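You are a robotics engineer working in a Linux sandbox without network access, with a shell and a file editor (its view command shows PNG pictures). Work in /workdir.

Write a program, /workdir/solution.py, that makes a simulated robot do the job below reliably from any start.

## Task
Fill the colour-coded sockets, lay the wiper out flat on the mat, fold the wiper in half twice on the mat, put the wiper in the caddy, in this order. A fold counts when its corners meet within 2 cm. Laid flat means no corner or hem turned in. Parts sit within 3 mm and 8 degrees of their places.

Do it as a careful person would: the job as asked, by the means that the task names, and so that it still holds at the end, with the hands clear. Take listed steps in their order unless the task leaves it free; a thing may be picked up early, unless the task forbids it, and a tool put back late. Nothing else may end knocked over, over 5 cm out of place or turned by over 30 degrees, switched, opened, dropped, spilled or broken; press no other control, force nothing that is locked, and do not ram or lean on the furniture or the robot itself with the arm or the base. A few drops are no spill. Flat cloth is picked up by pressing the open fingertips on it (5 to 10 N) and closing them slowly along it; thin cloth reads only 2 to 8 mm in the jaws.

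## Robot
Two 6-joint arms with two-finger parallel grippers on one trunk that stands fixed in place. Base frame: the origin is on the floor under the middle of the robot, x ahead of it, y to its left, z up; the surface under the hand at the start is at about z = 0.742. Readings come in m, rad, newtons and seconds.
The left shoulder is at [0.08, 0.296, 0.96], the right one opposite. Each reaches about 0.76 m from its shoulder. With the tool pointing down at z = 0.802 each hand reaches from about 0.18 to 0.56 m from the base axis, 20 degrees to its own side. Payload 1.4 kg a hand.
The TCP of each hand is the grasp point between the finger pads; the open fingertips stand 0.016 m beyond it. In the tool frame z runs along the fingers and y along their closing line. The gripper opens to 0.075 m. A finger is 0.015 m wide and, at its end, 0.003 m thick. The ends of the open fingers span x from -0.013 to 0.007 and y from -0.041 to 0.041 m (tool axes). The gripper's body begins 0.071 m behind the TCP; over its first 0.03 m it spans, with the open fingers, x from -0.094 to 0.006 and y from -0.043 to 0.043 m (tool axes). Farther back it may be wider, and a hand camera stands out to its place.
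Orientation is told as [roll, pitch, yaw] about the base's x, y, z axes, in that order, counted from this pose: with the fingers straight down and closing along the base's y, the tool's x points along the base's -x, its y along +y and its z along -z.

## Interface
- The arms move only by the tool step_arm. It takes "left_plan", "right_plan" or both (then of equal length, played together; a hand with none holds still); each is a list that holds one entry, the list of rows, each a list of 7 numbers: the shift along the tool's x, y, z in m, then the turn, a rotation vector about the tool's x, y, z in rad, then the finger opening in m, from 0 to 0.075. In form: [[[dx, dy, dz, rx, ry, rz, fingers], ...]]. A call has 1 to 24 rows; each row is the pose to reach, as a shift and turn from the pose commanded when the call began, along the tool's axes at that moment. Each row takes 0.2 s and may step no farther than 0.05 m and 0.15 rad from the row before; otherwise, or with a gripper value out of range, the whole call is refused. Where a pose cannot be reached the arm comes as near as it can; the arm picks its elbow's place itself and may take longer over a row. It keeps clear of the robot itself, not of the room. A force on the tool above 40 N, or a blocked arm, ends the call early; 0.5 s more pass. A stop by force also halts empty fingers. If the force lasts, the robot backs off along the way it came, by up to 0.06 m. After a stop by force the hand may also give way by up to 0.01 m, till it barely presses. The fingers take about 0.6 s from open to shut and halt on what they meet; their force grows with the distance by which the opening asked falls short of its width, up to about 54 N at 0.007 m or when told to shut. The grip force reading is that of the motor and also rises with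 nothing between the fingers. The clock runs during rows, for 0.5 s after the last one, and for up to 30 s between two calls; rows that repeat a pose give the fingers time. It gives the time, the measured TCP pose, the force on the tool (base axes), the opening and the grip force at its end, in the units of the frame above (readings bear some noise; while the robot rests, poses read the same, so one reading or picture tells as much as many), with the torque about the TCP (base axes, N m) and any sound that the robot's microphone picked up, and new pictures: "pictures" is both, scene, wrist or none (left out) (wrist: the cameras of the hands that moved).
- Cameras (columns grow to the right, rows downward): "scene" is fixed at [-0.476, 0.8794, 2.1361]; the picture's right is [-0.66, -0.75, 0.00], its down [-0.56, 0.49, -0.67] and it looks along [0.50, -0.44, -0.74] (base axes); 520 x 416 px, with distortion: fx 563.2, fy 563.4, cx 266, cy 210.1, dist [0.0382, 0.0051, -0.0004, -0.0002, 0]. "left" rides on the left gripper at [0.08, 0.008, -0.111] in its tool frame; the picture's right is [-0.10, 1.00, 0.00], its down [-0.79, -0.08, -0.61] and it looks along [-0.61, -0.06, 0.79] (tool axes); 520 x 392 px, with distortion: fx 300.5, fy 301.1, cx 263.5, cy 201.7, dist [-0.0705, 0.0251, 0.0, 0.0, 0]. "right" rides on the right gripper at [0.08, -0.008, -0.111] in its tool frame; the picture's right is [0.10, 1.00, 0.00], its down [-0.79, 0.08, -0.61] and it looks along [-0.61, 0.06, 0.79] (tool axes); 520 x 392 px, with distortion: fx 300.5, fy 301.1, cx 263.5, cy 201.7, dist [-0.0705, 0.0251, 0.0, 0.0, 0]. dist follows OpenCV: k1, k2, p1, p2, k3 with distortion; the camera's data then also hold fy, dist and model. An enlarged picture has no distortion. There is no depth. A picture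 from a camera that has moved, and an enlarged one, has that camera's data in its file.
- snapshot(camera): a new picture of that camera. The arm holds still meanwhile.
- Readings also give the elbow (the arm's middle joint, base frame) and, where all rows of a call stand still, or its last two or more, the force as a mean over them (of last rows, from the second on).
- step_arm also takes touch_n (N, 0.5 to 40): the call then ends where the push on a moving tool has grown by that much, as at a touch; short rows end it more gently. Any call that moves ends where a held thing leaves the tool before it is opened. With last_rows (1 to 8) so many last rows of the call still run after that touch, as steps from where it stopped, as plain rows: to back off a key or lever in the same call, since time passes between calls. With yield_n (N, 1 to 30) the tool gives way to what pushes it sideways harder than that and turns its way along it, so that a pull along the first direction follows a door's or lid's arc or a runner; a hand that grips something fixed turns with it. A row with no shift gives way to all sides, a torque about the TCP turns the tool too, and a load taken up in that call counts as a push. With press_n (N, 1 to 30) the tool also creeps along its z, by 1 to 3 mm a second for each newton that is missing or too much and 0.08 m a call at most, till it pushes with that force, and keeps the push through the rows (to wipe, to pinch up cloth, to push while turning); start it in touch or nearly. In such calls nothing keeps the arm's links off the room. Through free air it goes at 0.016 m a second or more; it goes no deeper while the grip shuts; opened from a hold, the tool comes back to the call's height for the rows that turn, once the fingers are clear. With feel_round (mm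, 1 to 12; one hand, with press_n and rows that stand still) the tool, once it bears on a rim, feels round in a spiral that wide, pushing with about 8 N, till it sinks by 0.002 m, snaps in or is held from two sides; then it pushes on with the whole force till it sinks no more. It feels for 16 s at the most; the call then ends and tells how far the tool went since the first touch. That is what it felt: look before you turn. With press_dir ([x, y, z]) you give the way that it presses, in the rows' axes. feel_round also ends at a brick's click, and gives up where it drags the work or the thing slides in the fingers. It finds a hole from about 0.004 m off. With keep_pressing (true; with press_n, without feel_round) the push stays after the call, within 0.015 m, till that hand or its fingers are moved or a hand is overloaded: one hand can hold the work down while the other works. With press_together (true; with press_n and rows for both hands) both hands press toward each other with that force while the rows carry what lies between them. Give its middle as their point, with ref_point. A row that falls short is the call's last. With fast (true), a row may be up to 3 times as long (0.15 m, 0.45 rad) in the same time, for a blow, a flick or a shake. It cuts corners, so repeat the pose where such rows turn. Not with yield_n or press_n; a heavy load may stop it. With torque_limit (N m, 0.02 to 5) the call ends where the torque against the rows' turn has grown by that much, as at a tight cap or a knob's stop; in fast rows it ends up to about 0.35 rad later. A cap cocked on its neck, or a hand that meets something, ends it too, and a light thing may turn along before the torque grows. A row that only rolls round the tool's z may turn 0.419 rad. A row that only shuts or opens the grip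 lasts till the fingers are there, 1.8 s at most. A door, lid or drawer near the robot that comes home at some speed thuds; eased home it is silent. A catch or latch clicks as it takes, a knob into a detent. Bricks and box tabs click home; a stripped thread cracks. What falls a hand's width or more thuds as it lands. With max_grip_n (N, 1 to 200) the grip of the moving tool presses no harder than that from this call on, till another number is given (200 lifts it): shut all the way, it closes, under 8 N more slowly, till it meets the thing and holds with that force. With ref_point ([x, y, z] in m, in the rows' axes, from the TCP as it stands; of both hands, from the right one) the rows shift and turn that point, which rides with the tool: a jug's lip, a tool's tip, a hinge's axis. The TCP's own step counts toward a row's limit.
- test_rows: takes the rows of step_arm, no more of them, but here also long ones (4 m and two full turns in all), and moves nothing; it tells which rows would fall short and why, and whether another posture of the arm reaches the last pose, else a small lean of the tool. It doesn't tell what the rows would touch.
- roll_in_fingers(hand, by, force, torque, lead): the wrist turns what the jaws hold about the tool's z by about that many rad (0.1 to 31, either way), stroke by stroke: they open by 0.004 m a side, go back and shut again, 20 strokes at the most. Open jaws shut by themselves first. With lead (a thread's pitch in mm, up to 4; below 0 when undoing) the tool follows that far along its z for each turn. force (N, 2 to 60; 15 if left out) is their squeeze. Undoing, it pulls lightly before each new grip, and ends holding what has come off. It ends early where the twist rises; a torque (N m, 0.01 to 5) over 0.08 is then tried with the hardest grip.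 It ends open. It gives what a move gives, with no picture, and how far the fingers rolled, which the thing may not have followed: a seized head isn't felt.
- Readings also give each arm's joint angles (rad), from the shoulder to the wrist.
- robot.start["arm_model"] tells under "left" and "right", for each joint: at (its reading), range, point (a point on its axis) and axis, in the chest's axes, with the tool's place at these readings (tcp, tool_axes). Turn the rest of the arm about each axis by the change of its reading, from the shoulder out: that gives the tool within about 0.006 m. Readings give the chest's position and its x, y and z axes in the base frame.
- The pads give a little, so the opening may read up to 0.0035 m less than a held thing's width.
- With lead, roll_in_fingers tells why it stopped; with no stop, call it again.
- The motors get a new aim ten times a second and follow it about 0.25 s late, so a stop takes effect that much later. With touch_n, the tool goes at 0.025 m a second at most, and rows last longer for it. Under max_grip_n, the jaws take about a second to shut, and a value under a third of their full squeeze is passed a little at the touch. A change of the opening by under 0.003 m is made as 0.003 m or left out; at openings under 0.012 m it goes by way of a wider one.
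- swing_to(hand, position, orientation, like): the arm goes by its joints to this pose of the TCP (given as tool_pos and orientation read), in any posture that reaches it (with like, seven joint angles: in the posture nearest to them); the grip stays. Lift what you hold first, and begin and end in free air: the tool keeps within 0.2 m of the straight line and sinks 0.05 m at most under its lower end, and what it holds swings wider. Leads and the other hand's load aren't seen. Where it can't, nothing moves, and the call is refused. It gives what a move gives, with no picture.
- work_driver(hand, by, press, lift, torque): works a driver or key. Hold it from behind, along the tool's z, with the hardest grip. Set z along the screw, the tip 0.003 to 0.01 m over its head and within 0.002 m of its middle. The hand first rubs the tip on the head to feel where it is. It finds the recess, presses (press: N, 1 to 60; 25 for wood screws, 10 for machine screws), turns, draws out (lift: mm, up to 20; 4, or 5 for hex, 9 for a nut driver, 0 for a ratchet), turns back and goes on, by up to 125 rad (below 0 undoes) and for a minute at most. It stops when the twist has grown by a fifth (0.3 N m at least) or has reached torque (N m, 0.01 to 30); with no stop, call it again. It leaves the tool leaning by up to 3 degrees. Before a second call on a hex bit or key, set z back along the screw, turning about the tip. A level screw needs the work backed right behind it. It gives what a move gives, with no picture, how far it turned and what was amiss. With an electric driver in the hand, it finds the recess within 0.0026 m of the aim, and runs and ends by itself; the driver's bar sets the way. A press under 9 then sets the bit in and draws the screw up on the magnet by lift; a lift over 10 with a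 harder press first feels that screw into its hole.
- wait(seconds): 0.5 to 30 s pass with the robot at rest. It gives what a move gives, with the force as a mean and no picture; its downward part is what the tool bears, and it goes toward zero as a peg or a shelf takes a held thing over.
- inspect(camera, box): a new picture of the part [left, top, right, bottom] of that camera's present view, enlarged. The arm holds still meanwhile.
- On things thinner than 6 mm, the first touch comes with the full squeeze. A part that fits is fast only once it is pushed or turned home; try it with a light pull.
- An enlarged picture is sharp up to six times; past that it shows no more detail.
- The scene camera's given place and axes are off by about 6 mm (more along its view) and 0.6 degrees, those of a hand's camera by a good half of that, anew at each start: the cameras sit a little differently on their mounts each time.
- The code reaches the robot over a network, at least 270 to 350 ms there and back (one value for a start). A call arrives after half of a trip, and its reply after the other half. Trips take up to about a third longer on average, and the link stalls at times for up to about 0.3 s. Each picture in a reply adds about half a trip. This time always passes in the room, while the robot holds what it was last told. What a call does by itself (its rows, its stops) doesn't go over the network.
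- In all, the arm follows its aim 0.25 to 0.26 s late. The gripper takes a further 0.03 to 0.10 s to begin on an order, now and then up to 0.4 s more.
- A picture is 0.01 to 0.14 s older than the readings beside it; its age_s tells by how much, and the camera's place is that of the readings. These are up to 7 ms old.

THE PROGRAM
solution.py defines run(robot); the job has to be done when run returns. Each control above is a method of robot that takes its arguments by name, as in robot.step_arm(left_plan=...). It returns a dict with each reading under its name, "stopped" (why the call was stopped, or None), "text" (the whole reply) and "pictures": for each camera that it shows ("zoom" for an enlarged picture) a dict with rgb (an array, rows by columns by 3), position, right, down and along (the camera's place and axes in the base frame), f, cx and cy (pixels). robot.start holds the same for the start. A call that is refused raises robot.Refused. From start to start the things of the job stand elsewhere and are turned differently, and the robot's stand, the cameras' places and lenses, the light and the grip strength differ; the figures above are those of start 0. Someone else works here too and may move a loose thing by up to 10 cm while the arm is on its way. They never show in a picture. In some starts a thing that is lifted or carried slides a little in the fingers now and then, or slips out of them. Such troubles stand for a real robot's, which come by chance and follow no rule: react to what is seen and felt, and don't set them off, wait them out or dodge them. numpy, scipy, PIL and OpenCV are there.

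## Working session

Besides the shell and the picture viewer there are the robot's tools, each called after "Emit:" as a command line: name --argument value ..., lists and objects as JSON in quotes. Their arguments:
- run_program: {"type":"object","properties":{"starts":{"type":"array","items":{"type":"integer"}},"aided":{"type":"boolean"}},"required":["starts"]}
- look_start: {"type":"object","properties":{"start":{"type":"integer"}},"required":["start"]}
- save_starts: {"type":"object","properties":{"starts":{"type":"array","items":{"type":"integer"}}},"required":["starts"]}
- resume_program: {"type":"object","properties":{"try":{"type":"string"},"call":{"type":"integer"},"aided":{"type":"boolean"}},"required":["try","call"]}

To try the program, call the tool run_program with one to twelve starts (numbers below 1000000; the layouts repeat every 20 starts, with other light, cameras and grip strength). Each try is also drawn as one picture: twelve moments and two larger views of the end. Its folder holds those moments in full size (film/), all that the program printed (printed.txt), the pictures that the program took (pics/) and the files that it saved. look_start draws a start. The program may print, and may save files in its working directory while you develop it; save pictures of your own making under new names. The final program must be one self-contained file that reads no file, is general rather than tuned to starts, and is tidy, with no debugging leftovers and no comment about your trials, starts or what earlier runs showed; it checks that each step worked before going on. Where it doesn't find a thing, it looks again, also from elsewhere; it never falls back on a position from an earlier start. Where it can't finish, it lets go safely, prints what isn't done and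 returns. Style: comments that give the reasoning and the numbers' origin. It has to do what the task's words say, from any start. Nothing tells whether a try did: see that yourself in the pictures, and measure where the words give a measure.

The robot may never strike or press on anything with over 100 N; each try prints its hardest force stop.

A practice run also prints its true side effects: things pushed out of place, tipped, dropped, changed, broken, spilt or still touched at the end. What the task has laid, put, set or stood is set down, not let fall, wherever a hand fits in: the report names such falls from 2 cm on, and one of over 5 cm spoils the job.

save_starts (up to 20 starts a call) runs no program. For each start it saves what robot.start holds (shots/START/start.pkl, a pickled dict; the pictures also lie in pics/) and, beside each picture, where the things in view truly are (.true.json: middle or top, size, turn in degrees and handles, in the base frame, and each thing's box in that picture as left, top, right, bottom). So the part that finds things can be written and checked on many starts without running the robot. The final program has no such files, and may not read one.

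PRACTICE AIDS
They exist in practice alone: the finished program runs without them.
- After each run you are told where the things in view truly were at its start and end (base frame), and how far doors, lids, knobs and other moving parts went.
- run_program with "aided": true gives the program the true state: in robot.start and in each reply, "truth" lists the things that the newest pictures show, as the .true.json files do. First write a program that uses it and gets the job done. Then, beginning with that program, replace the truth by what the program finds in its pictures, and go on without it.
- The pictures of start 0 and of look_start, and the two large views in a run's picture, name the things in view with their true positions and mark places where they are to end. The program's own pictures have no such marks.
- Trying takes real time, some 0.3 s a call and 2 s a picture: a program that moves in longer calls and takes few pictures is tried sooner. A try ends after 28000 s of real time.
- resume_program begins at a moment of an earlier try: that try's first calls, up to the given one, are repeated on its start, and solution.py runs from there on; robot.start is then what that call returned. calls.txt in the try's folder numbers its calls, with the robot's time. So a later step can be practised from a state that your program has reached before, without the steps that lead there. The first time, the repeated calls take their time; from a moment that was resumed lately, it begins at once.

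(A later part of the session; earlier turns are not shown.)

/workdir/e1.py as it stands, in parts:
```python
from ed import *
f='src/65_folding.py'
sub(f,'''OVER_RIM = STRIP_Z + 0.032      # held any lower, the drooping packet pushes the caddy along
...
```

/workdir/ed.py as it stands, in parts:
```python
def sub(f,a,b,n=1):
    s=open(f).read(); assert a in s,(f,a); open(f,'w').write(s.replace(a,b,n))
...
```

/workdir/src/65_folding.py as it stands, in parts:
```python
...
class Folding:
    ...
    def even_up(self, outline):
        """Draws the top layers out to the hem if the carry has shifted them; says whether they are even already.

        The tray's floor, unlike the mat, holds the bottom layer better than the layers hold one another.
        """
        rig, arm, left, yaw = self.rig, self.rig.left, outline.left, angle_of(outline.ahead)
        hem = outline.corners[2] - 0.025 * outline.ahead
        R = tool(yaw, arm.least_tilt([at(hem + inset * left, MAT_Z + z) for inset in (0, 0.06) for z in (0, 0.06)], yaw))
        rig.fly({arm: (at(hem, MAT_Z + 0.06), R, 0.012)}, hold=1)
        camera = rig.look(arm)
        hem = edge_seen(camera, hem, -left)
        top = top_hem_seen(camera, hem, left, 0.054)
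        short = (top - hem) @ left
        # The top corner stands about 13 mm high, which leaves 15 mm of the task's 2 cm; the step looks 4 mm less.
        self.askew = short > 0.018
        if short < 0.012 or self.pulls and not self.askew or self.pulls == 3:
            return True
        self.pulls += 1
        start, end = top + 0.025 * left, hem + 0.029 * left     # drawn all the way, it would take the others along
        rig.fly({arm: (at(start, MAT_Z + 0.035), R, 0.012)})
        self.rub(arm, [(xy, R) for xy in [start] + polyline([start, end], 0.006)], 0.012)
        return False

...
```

Emit:
run_program --starts '[63,65,67,70,72,73,75,77,79,80,88,98]' --aided true

```text
start 63: the program ran to its end; ended at 568 s after 367 calls; force stops 0; side effects: none; picture: runs/187_start63/film.png
truly, at the start (base frame, m): oil dropper middle [0.399, 0.446, 0.782], turned 173.0 degrees; tip brush middle [0.348, 0.194, 0.776], turned 4.0 degrees; green gauge middle [0.309, 0.132, 0.773], turned 69.0 degrees; red gauge middle [0.306, 0.184, 0.773], turned 43.0 degrees; wax stick middle [0.375, 0.376, 0.771], turned 80.0 degrees; wiper middle [0.464, -0.507, 0.741], its own corners [[0.256, -0.465, 0.739], [0.374, -0.699, 0.745], [0.678, -0.553, 0.741], [0.549, -0.306, 0.743]], 99% lying open; mat top [0.52, -0.12, 0.742], turned -90.0 degrees; caddy top [0.588, 0.225, 0.744], turned -90.0 degrees; caddy middle [0.56, 0.225, 0.752], turned -90.0 degrees
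truly, at the end (base frame, m): oil dropper middle [0.428, 0.304, 0.786], turned -159.0 degrees; tip brush middle [0.428, 0.265, 0.78], turned 26.0 degrees; green gauge middle [0.428, 0.224, 0.776], turned 35.0 degrees; red gauge middle [0.428, 0.184, 0.776], turned 83.0 degrees; wax stick middle [0.428, 0.144, 0.774], turned 88.0 degrees; wiper middle [0.551, 0.227, 0.748], its own corners [[0.627, 0.162, 0.755], [0.629, 0.159, 0.745], [0.632, 0.158, 0.747], [0.628, 0.159, 0.754]], 26% lying open; mat top [0.52, -0.12, 0.742], turned -90.0 degrees; caddy top [0.588, 0.225, 0.744], turned -90.0 degrees; caddy middle [0.56, 0.225, 0.752], turned -90.0 degrees
truly, parts that move: spares box lid flap turns from 90 (shut) to 0 (open) degrees: 0 at the start, 0 to 0 on the way, 0 at the end
F8 F2 F2 F4 [2.0,2.0] S9 S9 [4.0,8.3] P30(2,4,2|-5,-2,17|-23,-6,16) P30 h5 P13(1,4,2|5,-1,8|3,-5,11) h3 P12 P12 scoop4.0 cad0 P11(1,3,2|0,-1,9|-3,-2,10) h0

start 65: the program ran to its end; ended at 571 s after 370 calls; force stops 0; side effects: none; picture: runs/187_start65/film.png
truly, at the start (base frame, m): oil dropper middle [0.352, 0.379, 0.782], turned -99.0 degrees; tip brush middle [0.363, 0.277, 0.776], turned -134.0 degrees; green gauge middle [0.36, 0.222, 0.773], turned -116.0 degrees; red gauge middle [0.427, 0.397, 0.773], turned 33.0 degrees; wax stick middle [0.338, 0.131, 0.771], turned -56.0 degrees; wiper middle [0.518, -0.472, 0.742], its own corners [[0.388, -0.305, 0.745], [0.323, -0.563, 0.742], [0.651, -0.646, 0.741], [0.714, -0.375, 0.741]], 99% lying open; mat top [0.52, -0.12, 0.742], turned -90.0 degrees; caddy top [0.588, 0.225, 0.744], turned -90.0 degrees; caddy middle [0.56, 0.225, 0.752], turned -90.0 degrees
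truly, at the end (base frame, m): oil dropper middle [0.428, 0.304, 0.786], turned -71.0 degrees; tip brush middle [0.429, 0.264, 0.78], turned -116.0 degrees; green gauge middle [0.428, 0.224, 0.776], turned -81.0 degrees; red gauge middle [0.428, 0.184, 0.776], turned 63.0 degrees; wax stick middle [0.428, 0.144, 0.774], turned -62.0 degrees; wiper middle [0.562, 0.219, 0.748], its own corners [[0.636, 0.154, 0.758], [0.64, 0.152, 0.745], [0.643, 0.152, 0.747], [0.64, 0.153, 0.756]], 26% lying open; mat top [0.52, -0.12, 0.742], turned -90.0 degrees; caddy top [0.588, 0.225, 0.744], turned -90.0 degrees; caddy middle [0.56, 0.225, 0.752], turned -90.0 degrees
truly, parts that move: spares box lid flap turns from 90 (shut) to 0 (open) degrees: 0 at the start, 0 to 0 on the way, 0 at the end
F8 F4 F3 F5 [1.8,1.8] S8 S7 S8 [3.7,3.9] P25(1,2,2|-6,-2,17|-13,-11,19) P22(1,2,2|-5,-2,17|-9,-10,18) h6 P14(1,3,2|4,-1,11|2,-7,12) h4 P14 P14 scoop3.7 cad0 P14(-0,3,2|-1,-0,11|-2,-4,13) h2

start 67: the program ran to its end; ended at 552 s after 354 calls; force stops 0; side effects: none; picture: runs/187_start67/film.png
truly, at the start (base frame, m): oil dropper middle [0.282, 0.323, 0.782], turned -111.0 degrees; tip brush middle [0.286, 0.163, 0.776], turned -98.0 degrees; green gauge middle [0.31, 0.366, 0.773], turned 90.0 degrees; red gauge middle [0.308, 0.251, 0.773], turned -119.0 degrees; wax stick middle [0.287, 0.109, 0.771], turned -105.0 degrees; wiper middle [0.437, -0.412, 0.742], its own corners [[0.281, -0.269, 0.744], [0.26, -0.535, 0.742], [0.597, -0.562, 0.741], [0.614, -0.284, 0.743]], 99% lying open; mat top [0.47, -0.12, 0.742], turned -90.0 degrees; caddy top [0.538, 0.225, 0.744], turned -90.0 degrees; caddy middle [0.51, 0.225, 0.752], turned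 -90.0 degrees
truly, at the end (base frame, m): oil dropper middle [0.378, 0.305, 0.786], turned -83.0 degrees; tip brush middle [0.378, 0.264, 0.78], turned -78.0 degrees; green gauge middle [0.377, 0.225, 0.776], turned 76.0 degrees; red gauge middle [0.378, 0.184, 0.776], turned -87.0 degrees; wax stick middle [0.378, 0.144, 0.774], turned -56.0 degrees; wiper middle [0.513, 0.229, 0.748], its own corners [[0.594, 0.166, 0.757], [0.593, 0.169, 0.745], [0.595, 0.168, 0.747], [0.595, 0.163, 0.757]], 26% lying open; mat top [0.47, -0.12, 0.742], turned -90.0 degrees; caddy top [0.538, 0.225, 0.744], turned -90.0 degrees; caddy middle [0.51, 0.225, 0.752], turned -90.0 degrees
F8 F3 [1.8,1.8] S9 S8 S9 [3.9,3.9] P19(2,1,2|11,1,15|2,-6,18) P19 h6 P19(2,1,1|16,1,10|13,-3,10) h2 P19 P19 scoop3.1 cad0 P14(1,2,2|6,2,12|3,1,12) h1

start 70: the program ran to its end; ended at 619 s after 376 calls; force stops 0; side effects: none; picture: runs/187_start70/film.png
truly, at the start (base frame, m): oil dropper middle [0.346, 0.283, 0.782], turned 48.0 degrees; tip brush middle [0.376, 0.43, 0.776], turned 112.0 degrees; green gauge middle [0.365, 0.346, 0.773], turned -150.0 degrees; red gauge middle [0.318, 0.193, 0.773], turned -92.0 degrees; wax stick middle [0.323, 0.389, 0.771], turned -105.0 degrees; wiper middle [0.448, -0.496, 0.741], its own corners [[0.249, -0.444, 0.72], [0.351, -0.688, 0.742], [0.66, -0.551, 0.741], [0.542, -0.299, 0.743]], 99% lying open; mat top [0.52, -0.12, 0.742], turned -90.0 degrees; caddy top [0.588, 0.225, 0.744], turned -90.0 degrees; caddy middle [0.56, 0.225, 0.752], turned -90.0 degrees
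truly, at the end (base frame, m): oil dropper middle [0.428, 0.304, 0.786], turned 75.0 degrees; tip brush middle [0.427, 0.265, 0.78], turned 132.0 degrees; green gauge middle [0.428, 0.224, 0.776], turned -164.0 degrees; red gauge middle [0.428, 0.184, 0.776], turned -63.0 degrees; wax stick middle [0.428, 0.145, 0.774], turned -111.0 degrees; wiper middle [0.555, 0.222, 0.747], its own corners [[0.634, 0.166, 0.757], [0.631, 0.155, 0.745], [0.634, 0.154, 0.747], [0.634, 0.156, 0.756]], 26% lying open; mat top [0.52, -0.12, 0.742], turned -90.0 degrees; caddy top [0.588, 0.225, 0.744], turned -90.0 degrees; caddy middle [0.56, 0.225, 0.752], turned -90.0 degrees
F8 F2 F2 F4 [1.6,2.0] S8 S8 S8 [3.6,4.0] P22(2,3,2|-7,1,19|-9,-6,19) P22 h5 P13(1,3,2|4,1,11|3,-2,13) h2 P12 P12 scoop3.6 cad0 P17(1,3,2|-1,3,11|-11,3,12) h1

start 72: the program ran to its end; ended at 672 s after 429 calls; force stops 0; side effects: none; picture: runs/187_start72/film.png
truly, at the start (base frame, m): oil dropper middle [0.37, 0.428, 0.782], turned -7.0 degrees; tip brush middle [0.31, 0.383, 0.776], turned -170.0 degrees; green gauge middle [0.318, 0.448, 0.773], turned -103.0 degrees; red gauge middle [0.246, 0.38, 0.773], turned 104.0 degrees; wax stick middle [0.295, 0.314, 0.771], turned -47.0 degrees; wiper middle [0.513, -0.455, 0.741], its own corners [[0.334, -0.343, 0.742], [0.362, -0.609, 0.742], [0.698, -0.572, 0.741], [0.663, -0.296, 0.741]], 99% lying open; mat top [0.47, -0.07, 0.742], turned -90.0 degrees; caddy top [0.538, 0.275, 0.744], turned -90.0 degrees; caddy middle [0.51, 0.275, 0.752], turned -90.0 degrees
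truly, at the end (base frame, m): oil dropper middle [0.377, 0.355, 0.786], turned 21.0 degrees; tip brush middle [0.377, 0.315, 0.78], turned -150.0 degrees; green gauge middle [0.377, 0.275, 0.776], turned -71.0 degrees; red gauge middle [0.378, 0.234, 0.776], turned 144.0 degrees; wax stick middle [0.378, 0.194, 0.774], turned -41.0 degrees; wiper middle [0.502, 0.281, 0.748], its own corners [[0.573, 0.217, 0.76], [0.571, 0.201, 0.745], [0.571, 0.197, 0.746], [0.574, 0.215, 0.76]], 26% lying open; mat top [0.47, -0.07, 0.742], turned -90.0 degrees; caddy top [0.538, 0.275, 0.744], turned -90.0 degrees; caddy middle [0.51, 0.275, 0.752], turned -90.0 degrees
truly, parts that move: spares box lid flap turns from 90 (shut) to 0 (open) degrees: 0 at the start, 0 to 0 on the way, 0 at the end
F8 F3 [32.8,2.7] F8 F8 F8 [2.0,2.5] S9 S8 S9 [5.8,4.1] P29(1,2,2|-13,-1,18|-21,-8,19) P28 h11 P19(2,2,2|-5,-0,15|-10,-6,15) h8 P18 P18 scoop2.9 cad0 P28(2,1,2|-18,1,14|-23,-1,14) h16 P25 h19 P24(4,1,1|-14,1,15|-16,-1,15) h16

start 73: the program ran to its end; ended at 646 s after 418 calls; force stops 0; side effects: none; picture: runs/187_start73/film.png
truly, at the start (base frame, m): oil dropper middle [0.348, 0.388, 0.782], turned -39.0 degrees; tip brush middle [0.267, 0.164, 0.776], turned 2.0 degrees; green gauge middle [0.259, 0.267, 0.773], turned -45.0 degrees; red gauge middle [0.194, 0.119, 0.773], turned 40.0 degrees; wax stick middle [0.236, 0.429, 0.771], turned -58.0 degrees; wiper middle [0.437, -0.477, 0.742], its own corners [[0.231, -0.427, 0.742], [0.342, -0.67, 0.742], [0.649, -0.529, 0.741], [0.529, -0.279, 0.743]], 99% lying open; mat top [0.42, -0.12, 0.742], turned -90.0 degrees; caddy top [0.488, 0.225, 0.744], turned -90.0 degrees; caddy middle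 [0.46, 0.225, 0.752], turned -90.0 degrees
truly, at the end (base frame, m): oil dropper middle [0.328, 0.304, 0.786], turned -10.0 degrees; tip brush middle [0.328, 0.264, 0.78], turned -35.0 degrees; green gauge middle [0.328, 0.224, 0.776], turned -26.0 degrees; red gauge middle [0.328, 0.184, 0.776], turned 93.0 degrees; wax stick middle [0.328, 0.144, 0.774], turned -63.0 degrees; wiper middle [0.475, 0.232, 0.748], its own corners [[0.554, 0.166, 0.755], [0.554, 0.168, 0.745], [0.558, 0.168, 0.746], [0.554, 0.164, 0.755]], 25% lying open; mat top [0.42, -0.12, 0.742], turned -90.0 degrees; caddy top [0.488, 0.225, 0.744], turned -90.0 degrees; caddy middle [0.46, 0.225, 0.752], turned -90.0 degrees
truly, parts that move: spares box lid flap turns from 90 (shut) to 0 (open) degrees: 0 at the start, 0 to 0 on the way, 0 at the end
trying again: a move was cut short: a row fell short
F8 F2 F2 F3 [2.0,2.0] S8 S7 S7 [3.9,3.9] P24(-0,3,2|2,1,17|-9,-7,21) P23(0,4,2|2,1,17|-5,-6,22) h6 P16(0,3,1|11,2,10|11,-3,11) h2 P16 P16 scoop3.4 cad0 P11(-0,4,1|4,0,10|2,0,10) h1

start 75: the program ran to its end; ended at 587 s after 354 calls; force stops 0; side effects: none; picture: runs/187_start75/film.png
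truly, at the start (base frame, m): oil dropper middle [0.399, 0.428, 0.782], turned 24.0 degrees; tip brush middle [0.332, 0.428, 0.776], turned -46.0 degrees; green gauge middle [0.31, 0.304, 0.773], turned -88.0 degrees; red gauge middle [0.305, 0.19, 0.773], turned -80.0 degrees; wax stick middle [0.262, 0.303, 0.771], turned 6.0 degrees; wiper middle [0.42, -0.393, 0.742], its own corners [[0.221, -0.321, 0.742], [0.305, -0.575, 0.742], [0.626, -0.468, 0.741], [0.533, -0.206, 0.743]], 99% lying open; mat top [0.47, -0.07, 0.742], turned -90.0 degrees; caddy top [0.538, 0.275, 0.744], turned -90.0 degrees; caddy middle [0.51, 0.275, 0.752], turned -90.0 degrees
truly, at the end (base frame, m): oil dropper middle [0.377, 0.355, 0.786], turned 52.0 degrees; tip brush middle [0.378, 0.315, 0.78], turned -14.0 degrees; green gauge middle [0.377, 0.275, 0.776], turned -101.0 degrees; red gauge middle [0.378, 0.234, 0.776], turned -52.0 degrees; wax stick middle [0.377, 0.194, 0.774], turned 24.0 degrees; wiper middle [0.515, 0.302, 0.748], its own corners [[0.592, 0.24, 0.759], [0.59, 0.233, 0.745], [0.593, 0.233, 0.747], [0.593, 0.238, 0.759]], 25% lying open; mat top [0.47, -0.07, 0.742], turned -90.0 degrees; caddy top [0.538, 0.275, 0.744], turned -90.0 degrees; caddy middle [0.51, 0.275, 0.752], turned -90.0 degrees
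truly, parts that move: spares box lid flap turns from 90 (shut) to 0 (open) degrees: 0 at the start, 0 to 0 on the way, 0 at the end
F8 F2 F3 [1.9,1.9] S9 S8 [4.0,3.7] P25(1,2,2|-10,1,17|-14,-6,20) P24 h5 P16(1,2,2|-3,1,14|-4,-4,15) h4 P16 P16 scoop3.4 cad0 P16(-0,3,2|-5,3,14|-7,2,14) h1

start 77: the program ran to its end; ended at 660 s after 410 calls; force stops 0; side effects: none; picture: runs/187_start77/film.png
truly, at the start (base frame, m): oil dropper middle [0.29, 0.194, 0.782], turned 59.0 degrees; tip brush middle [0.414, 0.497, 0.776], turned -77.0 degrees; green gauge middle [0.292, 0.372, 0.773], turned -7.0 degrees; red gauge middle [0.49, 0.452, 0.773], turned -22.0 degrees; wax stick middle [0.254, 0.414, 0.771], turned 46.0 degrees; wiper middle [0.43, -0.436, 0.741], its own corners [[0.224, -0.386, 0.742], [0.335, -0.629, 0.742], [0.642, -0.489, 0.741], [0.522, -0.238, 0.743]], 99% lying open; mat top [0.47, -0.07, 0.742], turned -90.0 degrees; caddy top [0.538, 0.275, 0.744], turned -90.0 degrees; caddy middle [0.51, 0.275, 0.752], turned -90.0 degrees
truly, at the end (base frame, m): oil dropper middle [0.378, 0.354, 0.786], turned 88.0 degrees; tip brush middle [0.378, 0.314, 0.78], turned -57.0 degrees; green gauge middle [0.377, 0.275, 0.776], turned 13.0 degrees; red gauge middle [0.379, 0.234, 0.776], turned -5.0 degrees; wax stick middle [0.378, 0.194, 0.774], turned 28.0 degrees; wiper middle [0.517, 0.291, 0.748], its own corners [[0.594, 0.229, 0.759], [0.594, 0.223, 0.745], [0.597, 0.223, 0.747], [0.597, 0.224, 0.757]], 26% lying open; mat top [0.47, -0.07, 0.742], turned -90.0 degrees; caddy top [0.538, 0.275, 0.744], turned -90.0 degrees; caddy middle [0.51, 0.275, 0.752], turned -90.0 degrees
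truly, parts that move: spares box lid flap turns from 90 (shut) to 0 (open) degrees: 0 at the start, 0 to 0 on the way, 0 at the end
F8 F2 F2 F3 [1.9,1.9] S8 S8 S8 [3.8,3.8] P25(1,4,2|-7,2,19|-15,-5,19) P23(0,4,2|-6,2,19|-12,-5,19) h8 P15(1,3,2|3,3,12|-3,-4,14) h2 P16 P16 scoop7.0 cad0 P15(-0,3,2|-1,3,12|-6,-0,14) h6

start 79: the program ran to its end; ended at 615 s after 388 calls; force stops 0; side effects: none; picture: runs/187_start79/film.png
truly, at the start (base frame, m): oil dropper middle [0.256, 0.283, 0.782], turned -114.0 degrees; tip brush middle [0.244, 0.187, 0.776], turned -59.0 degrees; green gauge middle [0.306, 0.443, 0.773], turned 87.0 degrees; red gauge middle [0.252, 0.375, 0.773], turned 92.0 degrees; wax stick middle [0.229, 0.452, 0.771], turned 92.0 degrees; wiper middle [0.401, -0.454, 0.741], its own corners [[0.279, -0.281, 0.742], [0.202, -0.537, 0.742], [0.527, -0.633, 0.741], [0.601, -0.365, 0.741]], 99% lying open; mat top [0.42, -0.07, 0.742], turned -90.0 degrees; caddy top [0.488, 0.275, 0.744], turned -90.0 degrees; caddy middle [0.46, 0.275, 0.752], turned -90.0 degrees
truly, at the end (base frame, m): oil dropper middle [0.328, 0.355, 0.786], turned -85.0 degrees; tip brush middle [0.328, 0.314, 0.78], turned -38.0 degrees; green gauge middle [0.328, 0.274, 0.776], turned 99.0 degrees; red gauge middle [0.328, 0.234, 0.776], turned 122.0 degrees; wax stick middle [0.328, 0.195, 0.774], turned 91.0 degrees; wiper middle [0.473, 0.274, 0.748], its own corners [[0.552, 0.211, 0.756], [0.552, 0.209, 0.745], [0.554, 0.208, 0.747], [0.551, 0.206, 0.758]], 25% lying open; mat top [0.42, -0.07, 0.742], turned -90.0 degrees; caddy top [0.488, 0.275, 0.744], turned -90.0 degrees; caddy middle [0.46, 0.275, 0.752], turned -90.0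 degrees
truly, parts that move: spares box lid flap turns from 90 (shut) to 0 (open) degrees: 0 at the start, 0 to 0 on the way, 0 at the end
F8 F4 [33.1,2.6] F6 F5 F6 [2.6,2.3] S3 S3 S4 [4.2,3.8] P25(-0,2,2|-6,-2,20|-12,-5,21) P24 h6 P13(0,2,2|6,-1,11|3,-1,12) h-1 P13 P13 scoop7.5 cad0 P13(1,2,2|3,-1,13|-2,-0,11) h1

start 80: the program ran to its end; ended at 544 s after 355 calls; force stops 0; side effects: none; picture: runs/187_start80/film.png
truly, at the start (base frame, m): oil dropper middle [0.234, 0.334, 0.782], turned 131.0 degrees; tip brush middle [0.233, 0.413, 0.776], turned 118.0 degrees; green gauge middle [0.215, 0.179, 0.773], turned -56.0 degrees; red gauge middle [0.249, 0.243, 0.773], turned -59.0 degrees; wax stick middle [0.323, 0.478, 0.771], turned -139.0 degrees; wiper middle [0.451, -0.362, 0.742], its own corners [[0.273, -0.248, 0.744], [0.298, -0.513, 0.742], [0.634, -0.481, 0.741], [0.603, -0.205, 0.743]], 99% lying open; mat top [0.42, -0.07, 0.742], turned -90.0 degrees; caddy top [0.488, 0.275, 0.744], turned -90.0 degrees; caddy middle [0.46, 0.275, 0.752], turned -90.0 degrees
truly, at the end (base frame, m): oil dropper middle [0.328, 0.355, 0.786], turned 160.0 degrees; tip brush middle [0.327, 0.315, 0.78], turned 146.0 degrees; green gauge middle [0.328, 0.274, 0.776], turned -79.0 degrees; red gauge middle [0.328, 0.235, 0.776], turned -21.0 degrees; wax stick middle [0.328, 0.194, 0.774], turned -146.0 degrees; wiper middle [0.476, 0.285, 0.748], its own corners [[0.559, 0.226, 0.752], [0.557, 0.222, 0.745], [0.561, 0.222, 0.746], [0.557, 0.22, 0.753]], 26% lying open; mat top [0.42, -0.07, 0.742], turned -90.0 degrees; caddy top [0.488, 0.275, 0.744], turned -90.0 degrees; caddy middle [0.46, 0.275, 0.752], turned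 -90.0 degrees
F8 F3 [2.0,2.0] S8 S8 S7 [3.7,4.3] P17(-0,4,2|4,-1,16|0,-2,17) P17 h5 P13(0,4,1|12,-0,6|8,-1,7) h2 P14 P13 scoop3.5 cad0 P8(0,4,1|2,-0,8|-4,2,7) h1

start 88: the program ran to its end; ended at 742 s after 466 calls; force stops 0; side effects: none; picture: runs/187_start88/film.png
truly, at the start (base frame, m): oil dropper middle [0.349, 0.432, 0.782], turned 120.0 degrees; tip brush middle [0.327, 0.147, 0.776], turned -83.0 degrees; green gauge middle [0.431, 0.418, 0.773], turned 163.0 degrees; red gauge middle [0.324, 0.371, 0.773], turned 39.0 degrees; wax stick middle [0.345, 0.293, 0.771], turned -27.0 degrees; wiper middle [0.506, -0.387, 0.742], its own corners [[0.34, -0.255, 0.744], [0.339, -0.522, 0.742], [0.676, -0.524, 0.741], [0.674, -0.246, 0.743]], 99% lying open; mat top [0.52, -0.12, 0.742], turned -90.0 degrees; caddy top [0.588, 0.225, 0.744], turned -90.0 degrees; caddy middle [0.56, 0.225, 0.752], turned -90.0 degrees
truly, at the end (base frame, m): oil dropper middle [0.428, 0.304, 0.786], turned 151.0 degrees; tip brush middle [0.428, 0.264, 0.78], turned -63.0 degrees; green gauge middle [0.427, 0.224, 0.776], turned 148.0 degrees; red gauge middle [0.428, 0.184, 0.776], turned 146.0 degrees; wax stick middle [0.427, 0.144, 0.774], turned -33.0 degrees; wiper middle [0.551, 0.223, 0.748], its own corners [[0.62, 0.157, 0.759], [0.623, 0.149, 0.745], [0.625, 0.148, 0.747], [0.622, 0.151, 0.757]], 26% lying open; mat top [0.52, -0.12, 0.742], turned -90.0 degrees; caddy top [0.588, 0.225, 0.744], turned -90.0 degrees; caddy middle [0.56, 0.225, 0.752], turned -90.0 degrees
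truly, parts that move: spares box lid flap turns from 90 (shut) to 0 (open) degrees: 0 at the start, 0 to 0 on the way, 0 at the end
trying again: the red gauge won't go into its socket
F8 F3 [2.0,2.0] S8 S8 S8 [3.7,3.7] P26(2,2,2|-8,-2,19|-12,-12,19) P26 h4 P17(2,3,2|2,-1,12|-1,-9,14) h9 P16 P16 scoop4.1 cad0 P16(1,2,2|-2,-1,12|-8,-4,14) h1

start 98: the program ran to its end; ended at 623 s after 384 calls; force stops 0; side effects: none; picture: runs/187_start98/film.png
truly, at the start (base frame, m): oil dropper middle [0.517, 0.487, 0.782], turned 81.0 degrees; tip brush middle [0.409, 0.236, 0.776], turned 48.0 degrees; green gauge middle [0.445, 0.529, 0.773], turned 105.0 degrees; red gauge middle [0.455, 0.569, 0.773], turned 98.0 degrees; wax stick middle [0.373, 0.411, 0.771], turned -160.0 degrees; wiper middle [0.511, -0.372, 0.741], its own corners [[0.396, -0.195, 0.744], [0.309, -0.448, 0.739], [0.629, -0.556, 0.741], [0.714, -0.291, 0.741]], 99% lying open; mat top [0.57, -0.02, 0.742], turned -90.0 degrees; caddy top [0.638, 0.325, 0.744], turned -90.0 degrees; caddy middle [0.61, 0.325, 0.752], turned -90.0 degrees
truly, at the end (base frame, m): oil dropper middle [0.478, 0.404, 0.786], turned -170.0 degrees; tip brush middle [0.478, 0.365, 0.78], turned 67.0 degrees; green gauge middle [0.478, 0.325, 0.776], turned 81.0 degrees; red gauge middle [0.478, 0.284, 0.776], turned 58.0 degrees; wax stick middle [0.478, 0.244, 0.774], turned -166.0 degrees; wiper middle [0.607, 0.337, 0.748], its own corners [[0.687, 0.277, 0.758], [0.69, 0.276, 0.745], [0.691, 0.274, 0.747], [0.687, 0.274, 0.755]], 26% lying open; mat top [0.57, -0.02, 0.742], turned -90.0 degrees; caddy top [0.638, 0.325, 0.744], turned -90.0 degrees; caddy middle [0.61, 0.325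, 0.752], turned -90.0 degrees
truly, parts that move: spares box lid flap turns from 90 (shut) to 0 (open) degrees: 0 at the start, 0 to 0 on the way, 0 at the end
F8 F2 F3 F4 [2.0,2.0] S8 S8 S8 [7.3,3.7] P28(3,2,2|-5,-6,19|-15,-12,19) P27 h2 P16(2,2,2|6,-3,9|5,-8,13) h4 P14 P14 scoop4.0 cad0 P13(2,1,2|2,-3,10|-1,-3,13) h1
```

```bash
cd /workdir && python - <<'E'
from ed import *
f='src/65_folding.py'
sub(f,'''        start, end = top + 0.025 * left, hem + 0.029 * left     # drawn all the way, it would take the others along
''','''        start = top + 0.025 * left
        end = start - min(short + 0.002, 0.024) * left      # a longer pull takes the second layer along
''')
E
cat src/10_geometry.py src/15_vision.py src/30_mat.py
```

```text
import copy
from contextlib import suppress

import cv2
import numpy as np
from scipy import ndimage
from scipy.optimize import least_squares
from scipy.spatial.transform import Rotation

# ---------------------------------------------------------------------------------------------
# Geometry and cameras
# ---------------------------------------------------------------------------------------------

MAT_Z = 0.742                       # the work surface, as given
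TABLE_Z = MAT_Z - 0.002             # the mat is 2 mm thick
OPEN = 0.075                        # the widest opening of the fingers
TIP = np.array([0.0, 0.0, 0.016])   # the fingertips in the tool frame; all poses below are theirs
DOWN = np.diag([-1.0, 1.0, -1.0])   # the tool's axes at roll = pitch = yaw = 0
UP = np.array([0.0, 0.0, 1.0])


class Unfinished(Exception):
    """A step can't be done; the text says why."""


def turn(rotvec):
    return Rotation.from_rotvec(rotvec).as_matrix()


def rotvec(matrix):
    return Rotation.from_matrix(matrix).as_rotvec()


def unit(v):
    v = np.asarray(v, float)
    return v / np.linalg.norm(v, axis=-1, keepdims=True)


def dist(a, b):
    return np.linalg.norm(np.asarray(a, float) - b, axis=-1)


def wrap(value, period=2 * np.pi):
    return (value + period / 2) % period - period / 2


def heading(angle):
    return np.array([np.cos(angle), np.sin(angle)])


def angle_of(v):
    return float(np.arctan2(v[1], v[0]))


def across(v):
    """The plane vector a quarter turn to the left of v."""
    return np.stack([-v[..., 1], v[..., 0]], -1)


def turned(v, angle):
    """Plane vectors turned to the left by angles."""
    return np.cos(angle)[..., None] * v + np.sin(angle)[..., None] * across(v)


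def at(xy, z):
    """Plane points with a height added."""
    xy = np.asarray(xy, float)[..., :2]
    return np.concatenate([xy, np.broadcast_to(z, xy.shape[:-1])[..., None]], -1)


def orthonormal(matrix):
    u, _, vt = np.linalg.svd(matrix)
    return u @ vt


def tool(yaw, tilt=0.0, roll=0.0):
    """Tool axes for a hand that faces `yaw`, its fingers leaning that way by `tilt`."""
    return Rotation.from_euler("ZYX", [yaw, -tilt, roll]).as_matrix() @ DOWN


def between(a, b, share):
    """The pose (place, axes) that share of the way from pose a to pose b."""
    return a[0] + share * (b[0] - a[0]), a[1] @ turn(share * rotvec(a[1].T @ b[1]))


def glide(poses, pace):
    """Poses that lead through the given ones, in steps of at most `pace` m."""
    return [between(a, b, share) for a, b in zip(poses, poses[1:])
            for share in np.linspace(0, 1, int(dist(a[0], b[0]) / pace) + 2)[1:]]


class Camera:
    """A picture together with the pose and lens that took it."""

    def __init__(self, picture):
        self.rgb = picture["rgb"]
        self.p = np.array(picture["position"], float)
        self.R = orthonormal(np.stack([picture["right"], picture["down"], picture["along"]], 1))
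        self.f = picture["f"]
        self.K = np.array([[self.f, 0, picture["cx"]], [0, picture.get("fy", self.f), picture["cy"]], [0, 0, 1.0]])
        self.lens = np.array(picture.get("dist", np.zeros(5)), float)
        self.clear = np.ones(self.rgb.shape[:2], bool)      # the pixels that the robot doesn't hide

    def placed(self, p, R):
        other = copy.copy(self)
        other.p, other.R = p, R
        return other

    def nudged(self, step):
        """Shifted by step[:3] and turned by step[3:] about its own place, in base axes."""
        return self.placed(self.p + step[:3], turn(step[3:6]) @ self.R)

    def pixel(self, points):
        q = (np.asarray(points, float) - self.p) @ self.R
        depth = np.maximum(q[..., 2], 1e-4)
        x, y = q[..., 0] / depth, q[..., 1] / depth
        r2 = np.minimum(x * x + y * y, 3.0)     # the lens polynomial means nothing far outside
        k1, k2, p1, p2, k3 = self.lens
        gain = 1 + r2 * (k1 + r2 * (k2 + r2 * k3))
        xd = x * gain + 2 * p1 * x * y + p2 * (r2 + 2 * x * x)
        yd = y * gain + p1 * (r2 + 2 * y * y) + 2 * p2 * x * y
        return np.stack([self.K[0, 0] * xd + self.K[0, 2], self.K[1, 1] * yd + self.K[1, 2]], -1)

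    def ray(self, pixels):
        pixels = np.asarray(pixels, float)
        flat = cv2.undistortPoints(pixels.reshape(-1, 1, 2), self.K, self.lens).reshape(pixels.shape)
        return at(flat, 1.0) @ self.R.T

    def on_plane(self, pixels, z):
        d = self.ray(pixels)
        return (self.p + d * ((z - self.p[2]) / np.minimum(d[..., 2], -1e-3))[..., None])[..., :2]

    def inside(self, pixels, margin=2):
        height, width = self.rgb.shape[:2]
        return ((pixels >= margin) & (pixels <= [width - 1 - margin, height - 1 - margin])).all(-1)

    def sample(self, image, points):
        """Values of an image of this camera where the points appear (0 outside it)."""
        return sample(image, self.pixel(points))


def sample(image, pixels):
    pixels = np.clip(pixels, -10, 1e4)
    rows = [pixels[..., 1], pixels[..., 0]]
    image = np.asarray(image, np.float32)
    if image.ndim == 2:
        return ndimage.map_coordinates(image, rows, order=1)
    return np.stack([ndimage.map_coordinates(image[..., c], rows, order=1) for c in range(image.shape[2])], -1)


def smooth(image, sigma):
    return cv2.GaussianBlur(np.asarray(image, np.float32), (0, 0), sigma)


def disc(radius):
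    return cv2.getStructuringElement(cv2.MORPH_ELLIPSE, (2 * radius + 1, 2 * radius + 1))


def opened(mask, radius):
    return cv2.morphologyEx(mask.astype(np.uint8), cv2.MORPH_OPEN, disc(radius)) > 0


def grown(mask, radius):
    return cv2.dilate(mask.astype(np.uint8), disc(radius)) > 0


def plane_grid(centre, half, step):
    """Plane points round a centre; the first index runs along x, the second along y."""
    axes = [c + np.arange(-h, h + step / 2, step) for c, h in zip(centre, np.broadcast_to(half, 2))]
    return np.stack(np.meshgrid(*axes, indexing="ij"), -1)


# ---------------------------------------------------------------------------------------------
# Colours and edges
# ---------------------------------------------------------------------------------------------

TABLE_TINTS = np.array([0.11, 0.21])        # the wooden top, in light that shows the caddy as grey


def tints(rgb):
    """log(red / green) and log(green / blue): light and shade change them little."""
    red, green, blue = np.moveaxis(np.log(np.asarray(rgb, np.float32) + 8), -1, 0)
    return red - green, green - blue


def colour_cast(rgb):
    """By how much the table's tints in a picture are off; None if too little of it shows, neither dark nor burnt out."""
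    off = np.stack(tints(smooth(rgb, 1)[::4, ::4]), -1) - TABLE_TINTS
    table = (np.abs(off) < [0.15, 0.13]).all(-1) & (rgb[::4, ::4, 0] > 90) & (rgb[::4, ::4, 0] < 245)
    return np.median(off[table], 0) if table.mean() > 0.04 else None


def without_cast(rgb, cast):
    return np.clip((rgb + 8.0) * np.exp([-cast[0], 0, cast[1]]) - 7.5, 0, 255).astype(np.uint8)


def colour_masks(rgb):
    """Where a picture shows each of the five colours of the code.

    Their tints are about: red (1, 0.3), green (-0.5, 0.6), blue (-0.3, -0.4), yellow (0.3, 1),
    brown (0.27, 0.48).  Brown lies so near the table's that it is judged against it.
    """
    a, b = tints(smooth(rgb, 0.7))
    warmer = 0.5 * (a - TABLE_TINTS[0]) + 0.87 * (b - TABLE_TINTS[1])
    yellow = (b > 0.48) & (a > 0.05) & (b - a > 0.3)
    return {"red": (a > 0.5) & (a > b), "green": (a < -0.08) & (b > 0.25), "blue": b < -0.17, "yellow": yellow,
            "brown": (warmer > 0.1) & (b <= 0.6) & (a > 0.35 * b) & (a < 1.1 * b)}


def shades(camera):
    """Brightness and tints, scaled so that distances between them say how unlike two colours look."""
    if not hasattr(camera, "shades"):
        rgb = smooth(camera.rgb, 0.8)
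        camera.shades = np.stack([0.7 * np.log(rgb.mean(-1) + 8), *tints(rgb)], -1)
    return camera.shades


def edge_profile(camera, pixels, normals, reach):
    """How sharply the colour changes along each normal, at half-pixel steps within `reach`."""
    steps = np.arange(-reach - 1, reach + 1.01, 0.5)
    spots = pixels[:, None] + steps[:, None] * normals[:, None]
    colours = sample(shades(camera), spots)
    seen = sample(camera.clear, spots) > 0.99
    change = np.linalg.norm(colours[:, 4:] - colours[:, :-4], axis=-1)
    return steps[2:-2], change * (seen[:, 4:] & seen[:, :-4])


def fit_edges(camera, model, guess, spread, reaches):
    """Fits a wire model to the edges in a picture.

    model(x) gives points on its edges and points a little farther along them.  x stays near `guess`
    by `spread`; edges are sought within each of `reaches` (m) in turn.  Returns x and the share
    of the points in view that lie on an edge.
    """
    guess, spread = np.array(guess, float), np.array(spread, float)
    x, share = guess, 0.0
    for reach in reaches:
        points, onward = model(x)
        pixels = camera.pixel(points)
        normals = unit(across(camera.pixel(onward) - pixels) + 1e-9)
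        scale = camera.f / np.median(dist(points, camera.p))        # pixels per metre
        steps, change = edge_profile(camera, pixels, normals, max(2, round(reach * scale)))
        # Of two edges the nearer is the likelier, however strong the other is.
        peaks = (change[:, 1:-1] >= change[:, :-2]) & (change[:, 1:-1] > change[:, 2:]) & (change[:, 1:-1] > 0.04)
        worth = peaks * np.sqrt(np.minimum(change[:, 1:-1], 0.4)) * (1 - 0.5 * (steps[1:-1] / steps[-1]) ** 2)
        best, each = worth.argmax(1) + 1, np.arange(len(pixels))
        low, top, high = (change[each, best + k] for k in (-1, 0, 1))
        offsets = steps[best] + 0.25 * (high - low) / np.maximum(2 * top - low - high, 1e-6)
        found = worth.any(1)
        if found.sum() < 12:
            return x, 0.0
        targets = (pixels + offsets[:, None] * normals)[found]
        width = max(0.5, 0.2 * reach * scale)

        def gaps(x):
            return ((camera.pixel(model(x)[0][found]) - targets) * normals[found]).sum(1)

        def misfit(z):
            # Neighbouring points err alike, so each counts for a third.  Far ones are other edges.
            u = gaps(guess + z * spread) / width
            return np.r_[u / np.sqrt(3 * (1 + u * u / 2)), z]

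        x = guess + spread * least_squares(misfit, (x - guess) / spread, diff_step=None, max_nfev=6).x
        in_view = (sample(camera.clear, pixels) > 0.99).sum()
        share = (np.abs(gaps(x)) < max(0.8, 0.0004 * scale)).sum() / max(in_view, found.sum())
    return x, share


# ---------------------------------------------------------------------------------------------
# The mat: its printed grid is the ruler by which both arms are calibrated
# ---------------------------------------------------------------------------------------------

MAT_HALF = np.array([0.235, 0.21])      # 9 by 8 cells and a border of 1 cm
CELL = 0.05
GRID_PHASE = np.array([CELL / 2, 0.0])  # with 9 cells along x, the middle lies between two lines


def mat_colour(rgb, strict=1.15):
    red, green, blue = np.moveaxis(np.asarray(rgb, np.float32), -1, 0)
    return (green > strict * red + 3) & (blue > (0.5 + strict / 2) * red + 3) & (green > 0.8 * blue)


def table_colour(rgb):
    red, green, blue = np.moveaxis(np.asarray(rgb, np.float32), -1, 0)
    return (red > 1.1 * blue) & (green > 1.03 * blue) & (green > 0.7 * red) & (red > 0.95 * green) & (red > 80)


def grid_line_pixels(rgb):
    """Sub-pixel points on the mat's thin bright lines, and the lines' directions there."""
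    grey = smooth(rgb[..., :2].mean(-1), 1.2)
    gx, gy = cv2.Sobel(grey, -1, 1, 0) / 8, cv2.Sobel(grey, -1, 0, 1) / 8
    xx, yy, xy = (cv2.Sobel(grey, -1, *order) / 4 for order in ((2, 0), (0, 2), (1, 1)))
    bend = (xx + yy) / 2 - np.hypot((xx - yy) / 2, xy)          # strongly negative across a bright line
    normal = 0.5 * np.arctan2(2 * xy, xx - yy) + np.pi / 2
    nx, ny = np.cos(normal), np.sin(normal)
    crest = -(gx * nx + gy * ny) / np.minimum(bend, -1e-3)
    good = ~grown(~mat_colour(cv2.medianBlur(rgb, 11)), 1) & (bend < -1.2)
    good &= np.maximum(np.abs(crest * nx), np.abs(crest * ny)) < 0.55
    good[:3] = good[-3:] = good[:, :3] = good[:, -3:] = False
    v, u = np.nonzero(good)
    return np.stack([u + (crest * nx)[good], v + (crest * ny)[good]], 1), np.stack([-ny[good], nx[good]], 1)


def fit_grid(camera, middle):
    """The camera as the grid shows it, given the mat's middle; None if too little grid is seen.

    The grid repeats, so the place returned is the fitting one nearest to the camera's given place.
    """
    pixels, tangents = grid_line_pixels(camera.rgb)
    if len(pixels) < 400:
        return None
    rays = unit(camera.ray(pixels))
    normals = unit(np.cross(rays, camera.ray(pixels + tangents)))
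    fixed = (np.abs(normals[:, 0]) < np.abs(normals[:, 1])).astype(int)    # the coordinate a line holds fixed

    # The turn first: each straight piece spans a plane with the camera that must hold the x or y axis.
    usable = np.abs(normals[:, :2]).min(1) < 0.3
    cells = np.round(pixels).astype(int)
    planes, runs, weights, straight = [], [], [], np.zeros(len(pixels), bool)
    for axis in (0, 1):
        chosen = np.nonzero(usable & (fixed == axis))[0]
        mask = np.zeros(camera.rgb.shape[:2], np.uint8)
        mask[cells[chosen, 1], cells[chosen, 0]] = 1
        pieces = cv2.connectedComponents(mask)[1][cells[chosen, 1], cells[chosen, 0]]
        for piece in np.nonzero(np.bincount(pieces) >= 12)[0]:
            members = chosen[pieces == piece]
            _, spread, vt = np.linalg.svd(rays[members], full_matrices=False)
            if spread[2] / np.sqrt(len(members)) < 0.5 / camera.f:
                planes.append(vt[2])
                runs.append(1 - axis)
                weights.append(min(len(members), 50) / 30)
                straight[members] = True
    if min(runs.count(0), runs.count(1)) < 6:
        return None
    planes, w = np.array(planes), np.zeros(3)
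    for scale in (0.05, 0.01):
        w = least_squares(lambda w: (planes @ turn(w).T)[np.arange(len(runs)), runs] * weights, w,
                          loss="cauchy", f_scale=scale).x

    # Then the height at which the lines fall 5 cm apart, and their phase.
    keep = straight & ((rays @ turn(w).T)[:, 2] < -0.3)
    pixels, tangents, rays, fixed = pixels[keep], tangents[keep], rays[keep], fixed[keep]
    each = np.arange(len(rays))

    def slope(w, rays):
        d = rays @ turn(w).T
        return (d[:, :2] / -d[:, 2:])[each, fixed]

    s = slope(w, rays)
    heights = camera.p[2] - MAT_Z + np.arange(-0.025, 0.025, 0.001)
    waves = np.exp(2j * np.pi * heights[:, None] * s / CELL) / (1 + s * s)
    sums = np.stack([waves[:, fixed == axis].sum(1) for axis in (0, 1)], 1)
    best = np.abs(sums).sum(1).argmax()
    origin = middle + GRID_PHASE
    shift = wrap(origin - np.angle(sums[best]) / (2 * np.pi) * CELL - camera.p[:2], CELL)
    step = np.r_[shift, MAT_Z + heights[best] - camera.p[2], w]

    # Last, all six together, on distances in pixels.
    per_pixel = heights[best] * np.abs(slope(w, camera.ray(pixels + across(tangents))) - s) + 1e-5

    def misfit(step):
        p = camera.p + step[:3]
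        return wrap((p[:2] - origin)[fixed] + (p[2] - MAT_Z) * slope(step[3:], rays), CELL) / per_pixel

    for scale in (2.0, 0.5):
        step = least_squares(misfit, step, loss="cauchy", f_scale=scale, x_scale=0.01).x
    good = np.abs(misfit(step)) < 1
    p = camera.p + step[:3]
    lines = np.round(((p[:2] - origin)[fixed] + (p[2] - MAT_Z) * slope(step[3:], rays)) / CELL)
    counts = [np.unique(lines[good & (fixed == axis)], return_counts=True)[1] for axis in (0, 1)]
    if good.mean() < 0.85 or min((c > 25).sum() for c in counts) < 3:
        return None
    return camera.nudged(step)


def mat_evidence(cameras, middle):
    """By how many whole cells the mat's middle is off, judged from where mat and bare table are seen."""
    points = plane_grid(middle, MAT_HALF + 3 * CELL, 0.005)
    votes = np.zeros(points.shape[:2])
    for camera in cameras:
        rgb = cv2.medianBlur(camera.rgb, 5)
        votes += camera.sample(mat_colour(rgb, 1.3).astype(float) - table_colour(rgb), at(points, MAT_Z))
    shifts = plane_grid((0, 0), 3 * CELL, CELL).reshape(-1, 2)
    scores = [votes[(np.abs(points - middle - shift) < MAT_HALF).all(-1)].sum() for shift in shifts]
    return shifts[np.argmax(scores)]


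def find_fingertips(arm, cameras):
    """The directions in which a camera sees its own fingertips, from enlarged pictures over the mat."""
    # The fingers are grey and stay put.  The mat is teal, and its lines and glare are bright and move.
    greys = [(tints(rgb)[0] > -0.12) & (rgb[..., 1] < 150) for rgb in (smooth(c.rgb, 1) for c in cameras)]
    finger = opened(np.mean(greys, axis=0) > 0.7, 2)
    found = []
    for u, v in np.round(arm.camera_at(np.zeros(3), np.eye(3), cameras[0]).pixel(APEXES)).astype(int):
        # The mount is off by up to 8 mm, which is 40 enlarged pixels.
        left, top = max(u - 55, 0), max(v - 50, 0)
        pieces = ndimage.label(finger[top:v + 70, left:u + 55])[0]
        rows, columns = np.nonzero((pieces > 0) & (pieces == np.bincount(pieces[-1], minlength=2)[1:].argmax() + 1))
        # A tip is about 20 pixels wide, 15 below its end; anything else is a misreading.
        if len(rows) < 200 or rows.min() < 5 or not 12 < (rows == rows.min() + 15).sum() < 30:
            return None
        found.append([left + columns[rows < rows.min() + 5].mean(), top + rows.min() - 0.5])
    return cameras[0].ray(found) @ cameras[0].R


def park(rig, *arms):
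    """Takes hands up and out to their own sides, where they hide nothing and are in nobody's way."""
    if min(arm.pose[0][2] for arm in arms) < 0.85:      # the parts reach up to 0.83
        rig.withdraw(arms, 0.86)
    rig.fly({arm: (np.array([0.27, 0.42 * arm.side, 0.93]), tool(0), None) for arm in arms})


def calibrate(rig):
    """Finds the mat and, from pictures of its grid, the errors of both arms and their cameras."""
    park(rig, *rig.arms)
    scene = Camera(rig.robot.snapshot(camera="scene")["pictures"]["scene"])
    points = plane_grid((0.45, 0.0), (0.4, 0.6), 0.01)
    seen = opened(scene.sample(mat_colour(cv2.medianBlur(scene.rgb, 5), 1.3), at(points, MAT_Z)) > 0.5, 2)
    # If the scene camera can't see it, the first views are aimed at the table ahead.
    middle = np.percentile(points[seen], [3, 97], axis=0).mean(0) if seen.sum() > 200 else np.array([0.45, 0.0])

    # Ahead, to the arm's side, height, yaw toward the other side, tilt and roll: views that turn
    # each wrist joint both ways.  The later ones stand in for views that show too little grid.
    views = [(-0.17, 0.04, 0.94, 0.3, 0.0, 0.0), (-0.03, 0.10, 0.88, 0.7, 0.45, 0.0),
             (-0.08, 0.06, 0.87, 1.45, 0.15, 0.15), (-0.16, -0.02, 0.87, 1.0, -0.1, -0.2),
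             (-0.17, 0.12, 0.86, -0.2, 0.15, 0.15), (-0.11, 0.08, 0.87, 0.6, 0.0, 0.0),
             (-0.14, 0.0, 0.92, 0.8, 0.1, 0.0), (-0.2, 0.1, 0.9, 0.3, 0.2, -0.1), (-0.1, 0.14, 0.9, 1.1, 0.2, 0.0)]
    for arm in (rig.right, rig.left):
        cameras, tips = [], []
        between_tips = arm.camera_at(np.zeros(3), np.eye(3)).pixel(APEXES).mean(0)
        for ahead, aside, z, yaw, tilt, roll in views:
            p = at(middle + [ahead, aside * arm.side], z)
            R = tool(-yaw * arm.side, tilt, roll * arm.side)
            for _ in range(8):          # a view that is out of reach is taken from nearer by
                if arm.ease(p, R) < 0.05:
                    p[:2] -= 0.015 * heading(arm.outward(p))
            p[0] = max(p[0], 0.27)      # keeps the camera off the robot's own deck
            if arm.ease(p, R) < 0.02:
                continue
            rig.fly({arm: (p, R, OPEN)}, hold=1)
            camera = rig.look(arm)
            seen = fit_grid(camera, middle)
            if seen is None:
                continue
            if not cameras:
                # The first view settles which cell is which.  For the first arm it also places the
                # mat, and with that the frame in which everything else is measured.
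                if rig.mat is None:
                    middle = middle - (seen.p - camera.p)[:2]
                    seen = seen.placed(at(camera.p, seen.p[2]), seen.R)
                    middle = rig.mat = middle + mat_evidence([seen], middle)
                else:
                    seen = seen.placed(seen.p - at(mat_evidence([seen], middle), 0), seen.R)
            cameras.append(seen)
            arm.learn(seen)
            if len(cameras) >= 3:
                tips.append(rig.look(arm, np.r_[between_tips - [108, 81], between_tips + [108, 81]]))
            if len(cameras) >= 6:
                arm.apex_rays = find_fingertips(arm, tips)
                if arm.apex_rays is not None:
                    break
        if len(cameras) < 4 or np.any(np.abs(mat_evidence(cameras, middle)) > CELL / 2):
            raise Unfinished(f"the {arm.name} camera can't make out the mat's grid")
        arm.refit()
        park(rig, arm)
```

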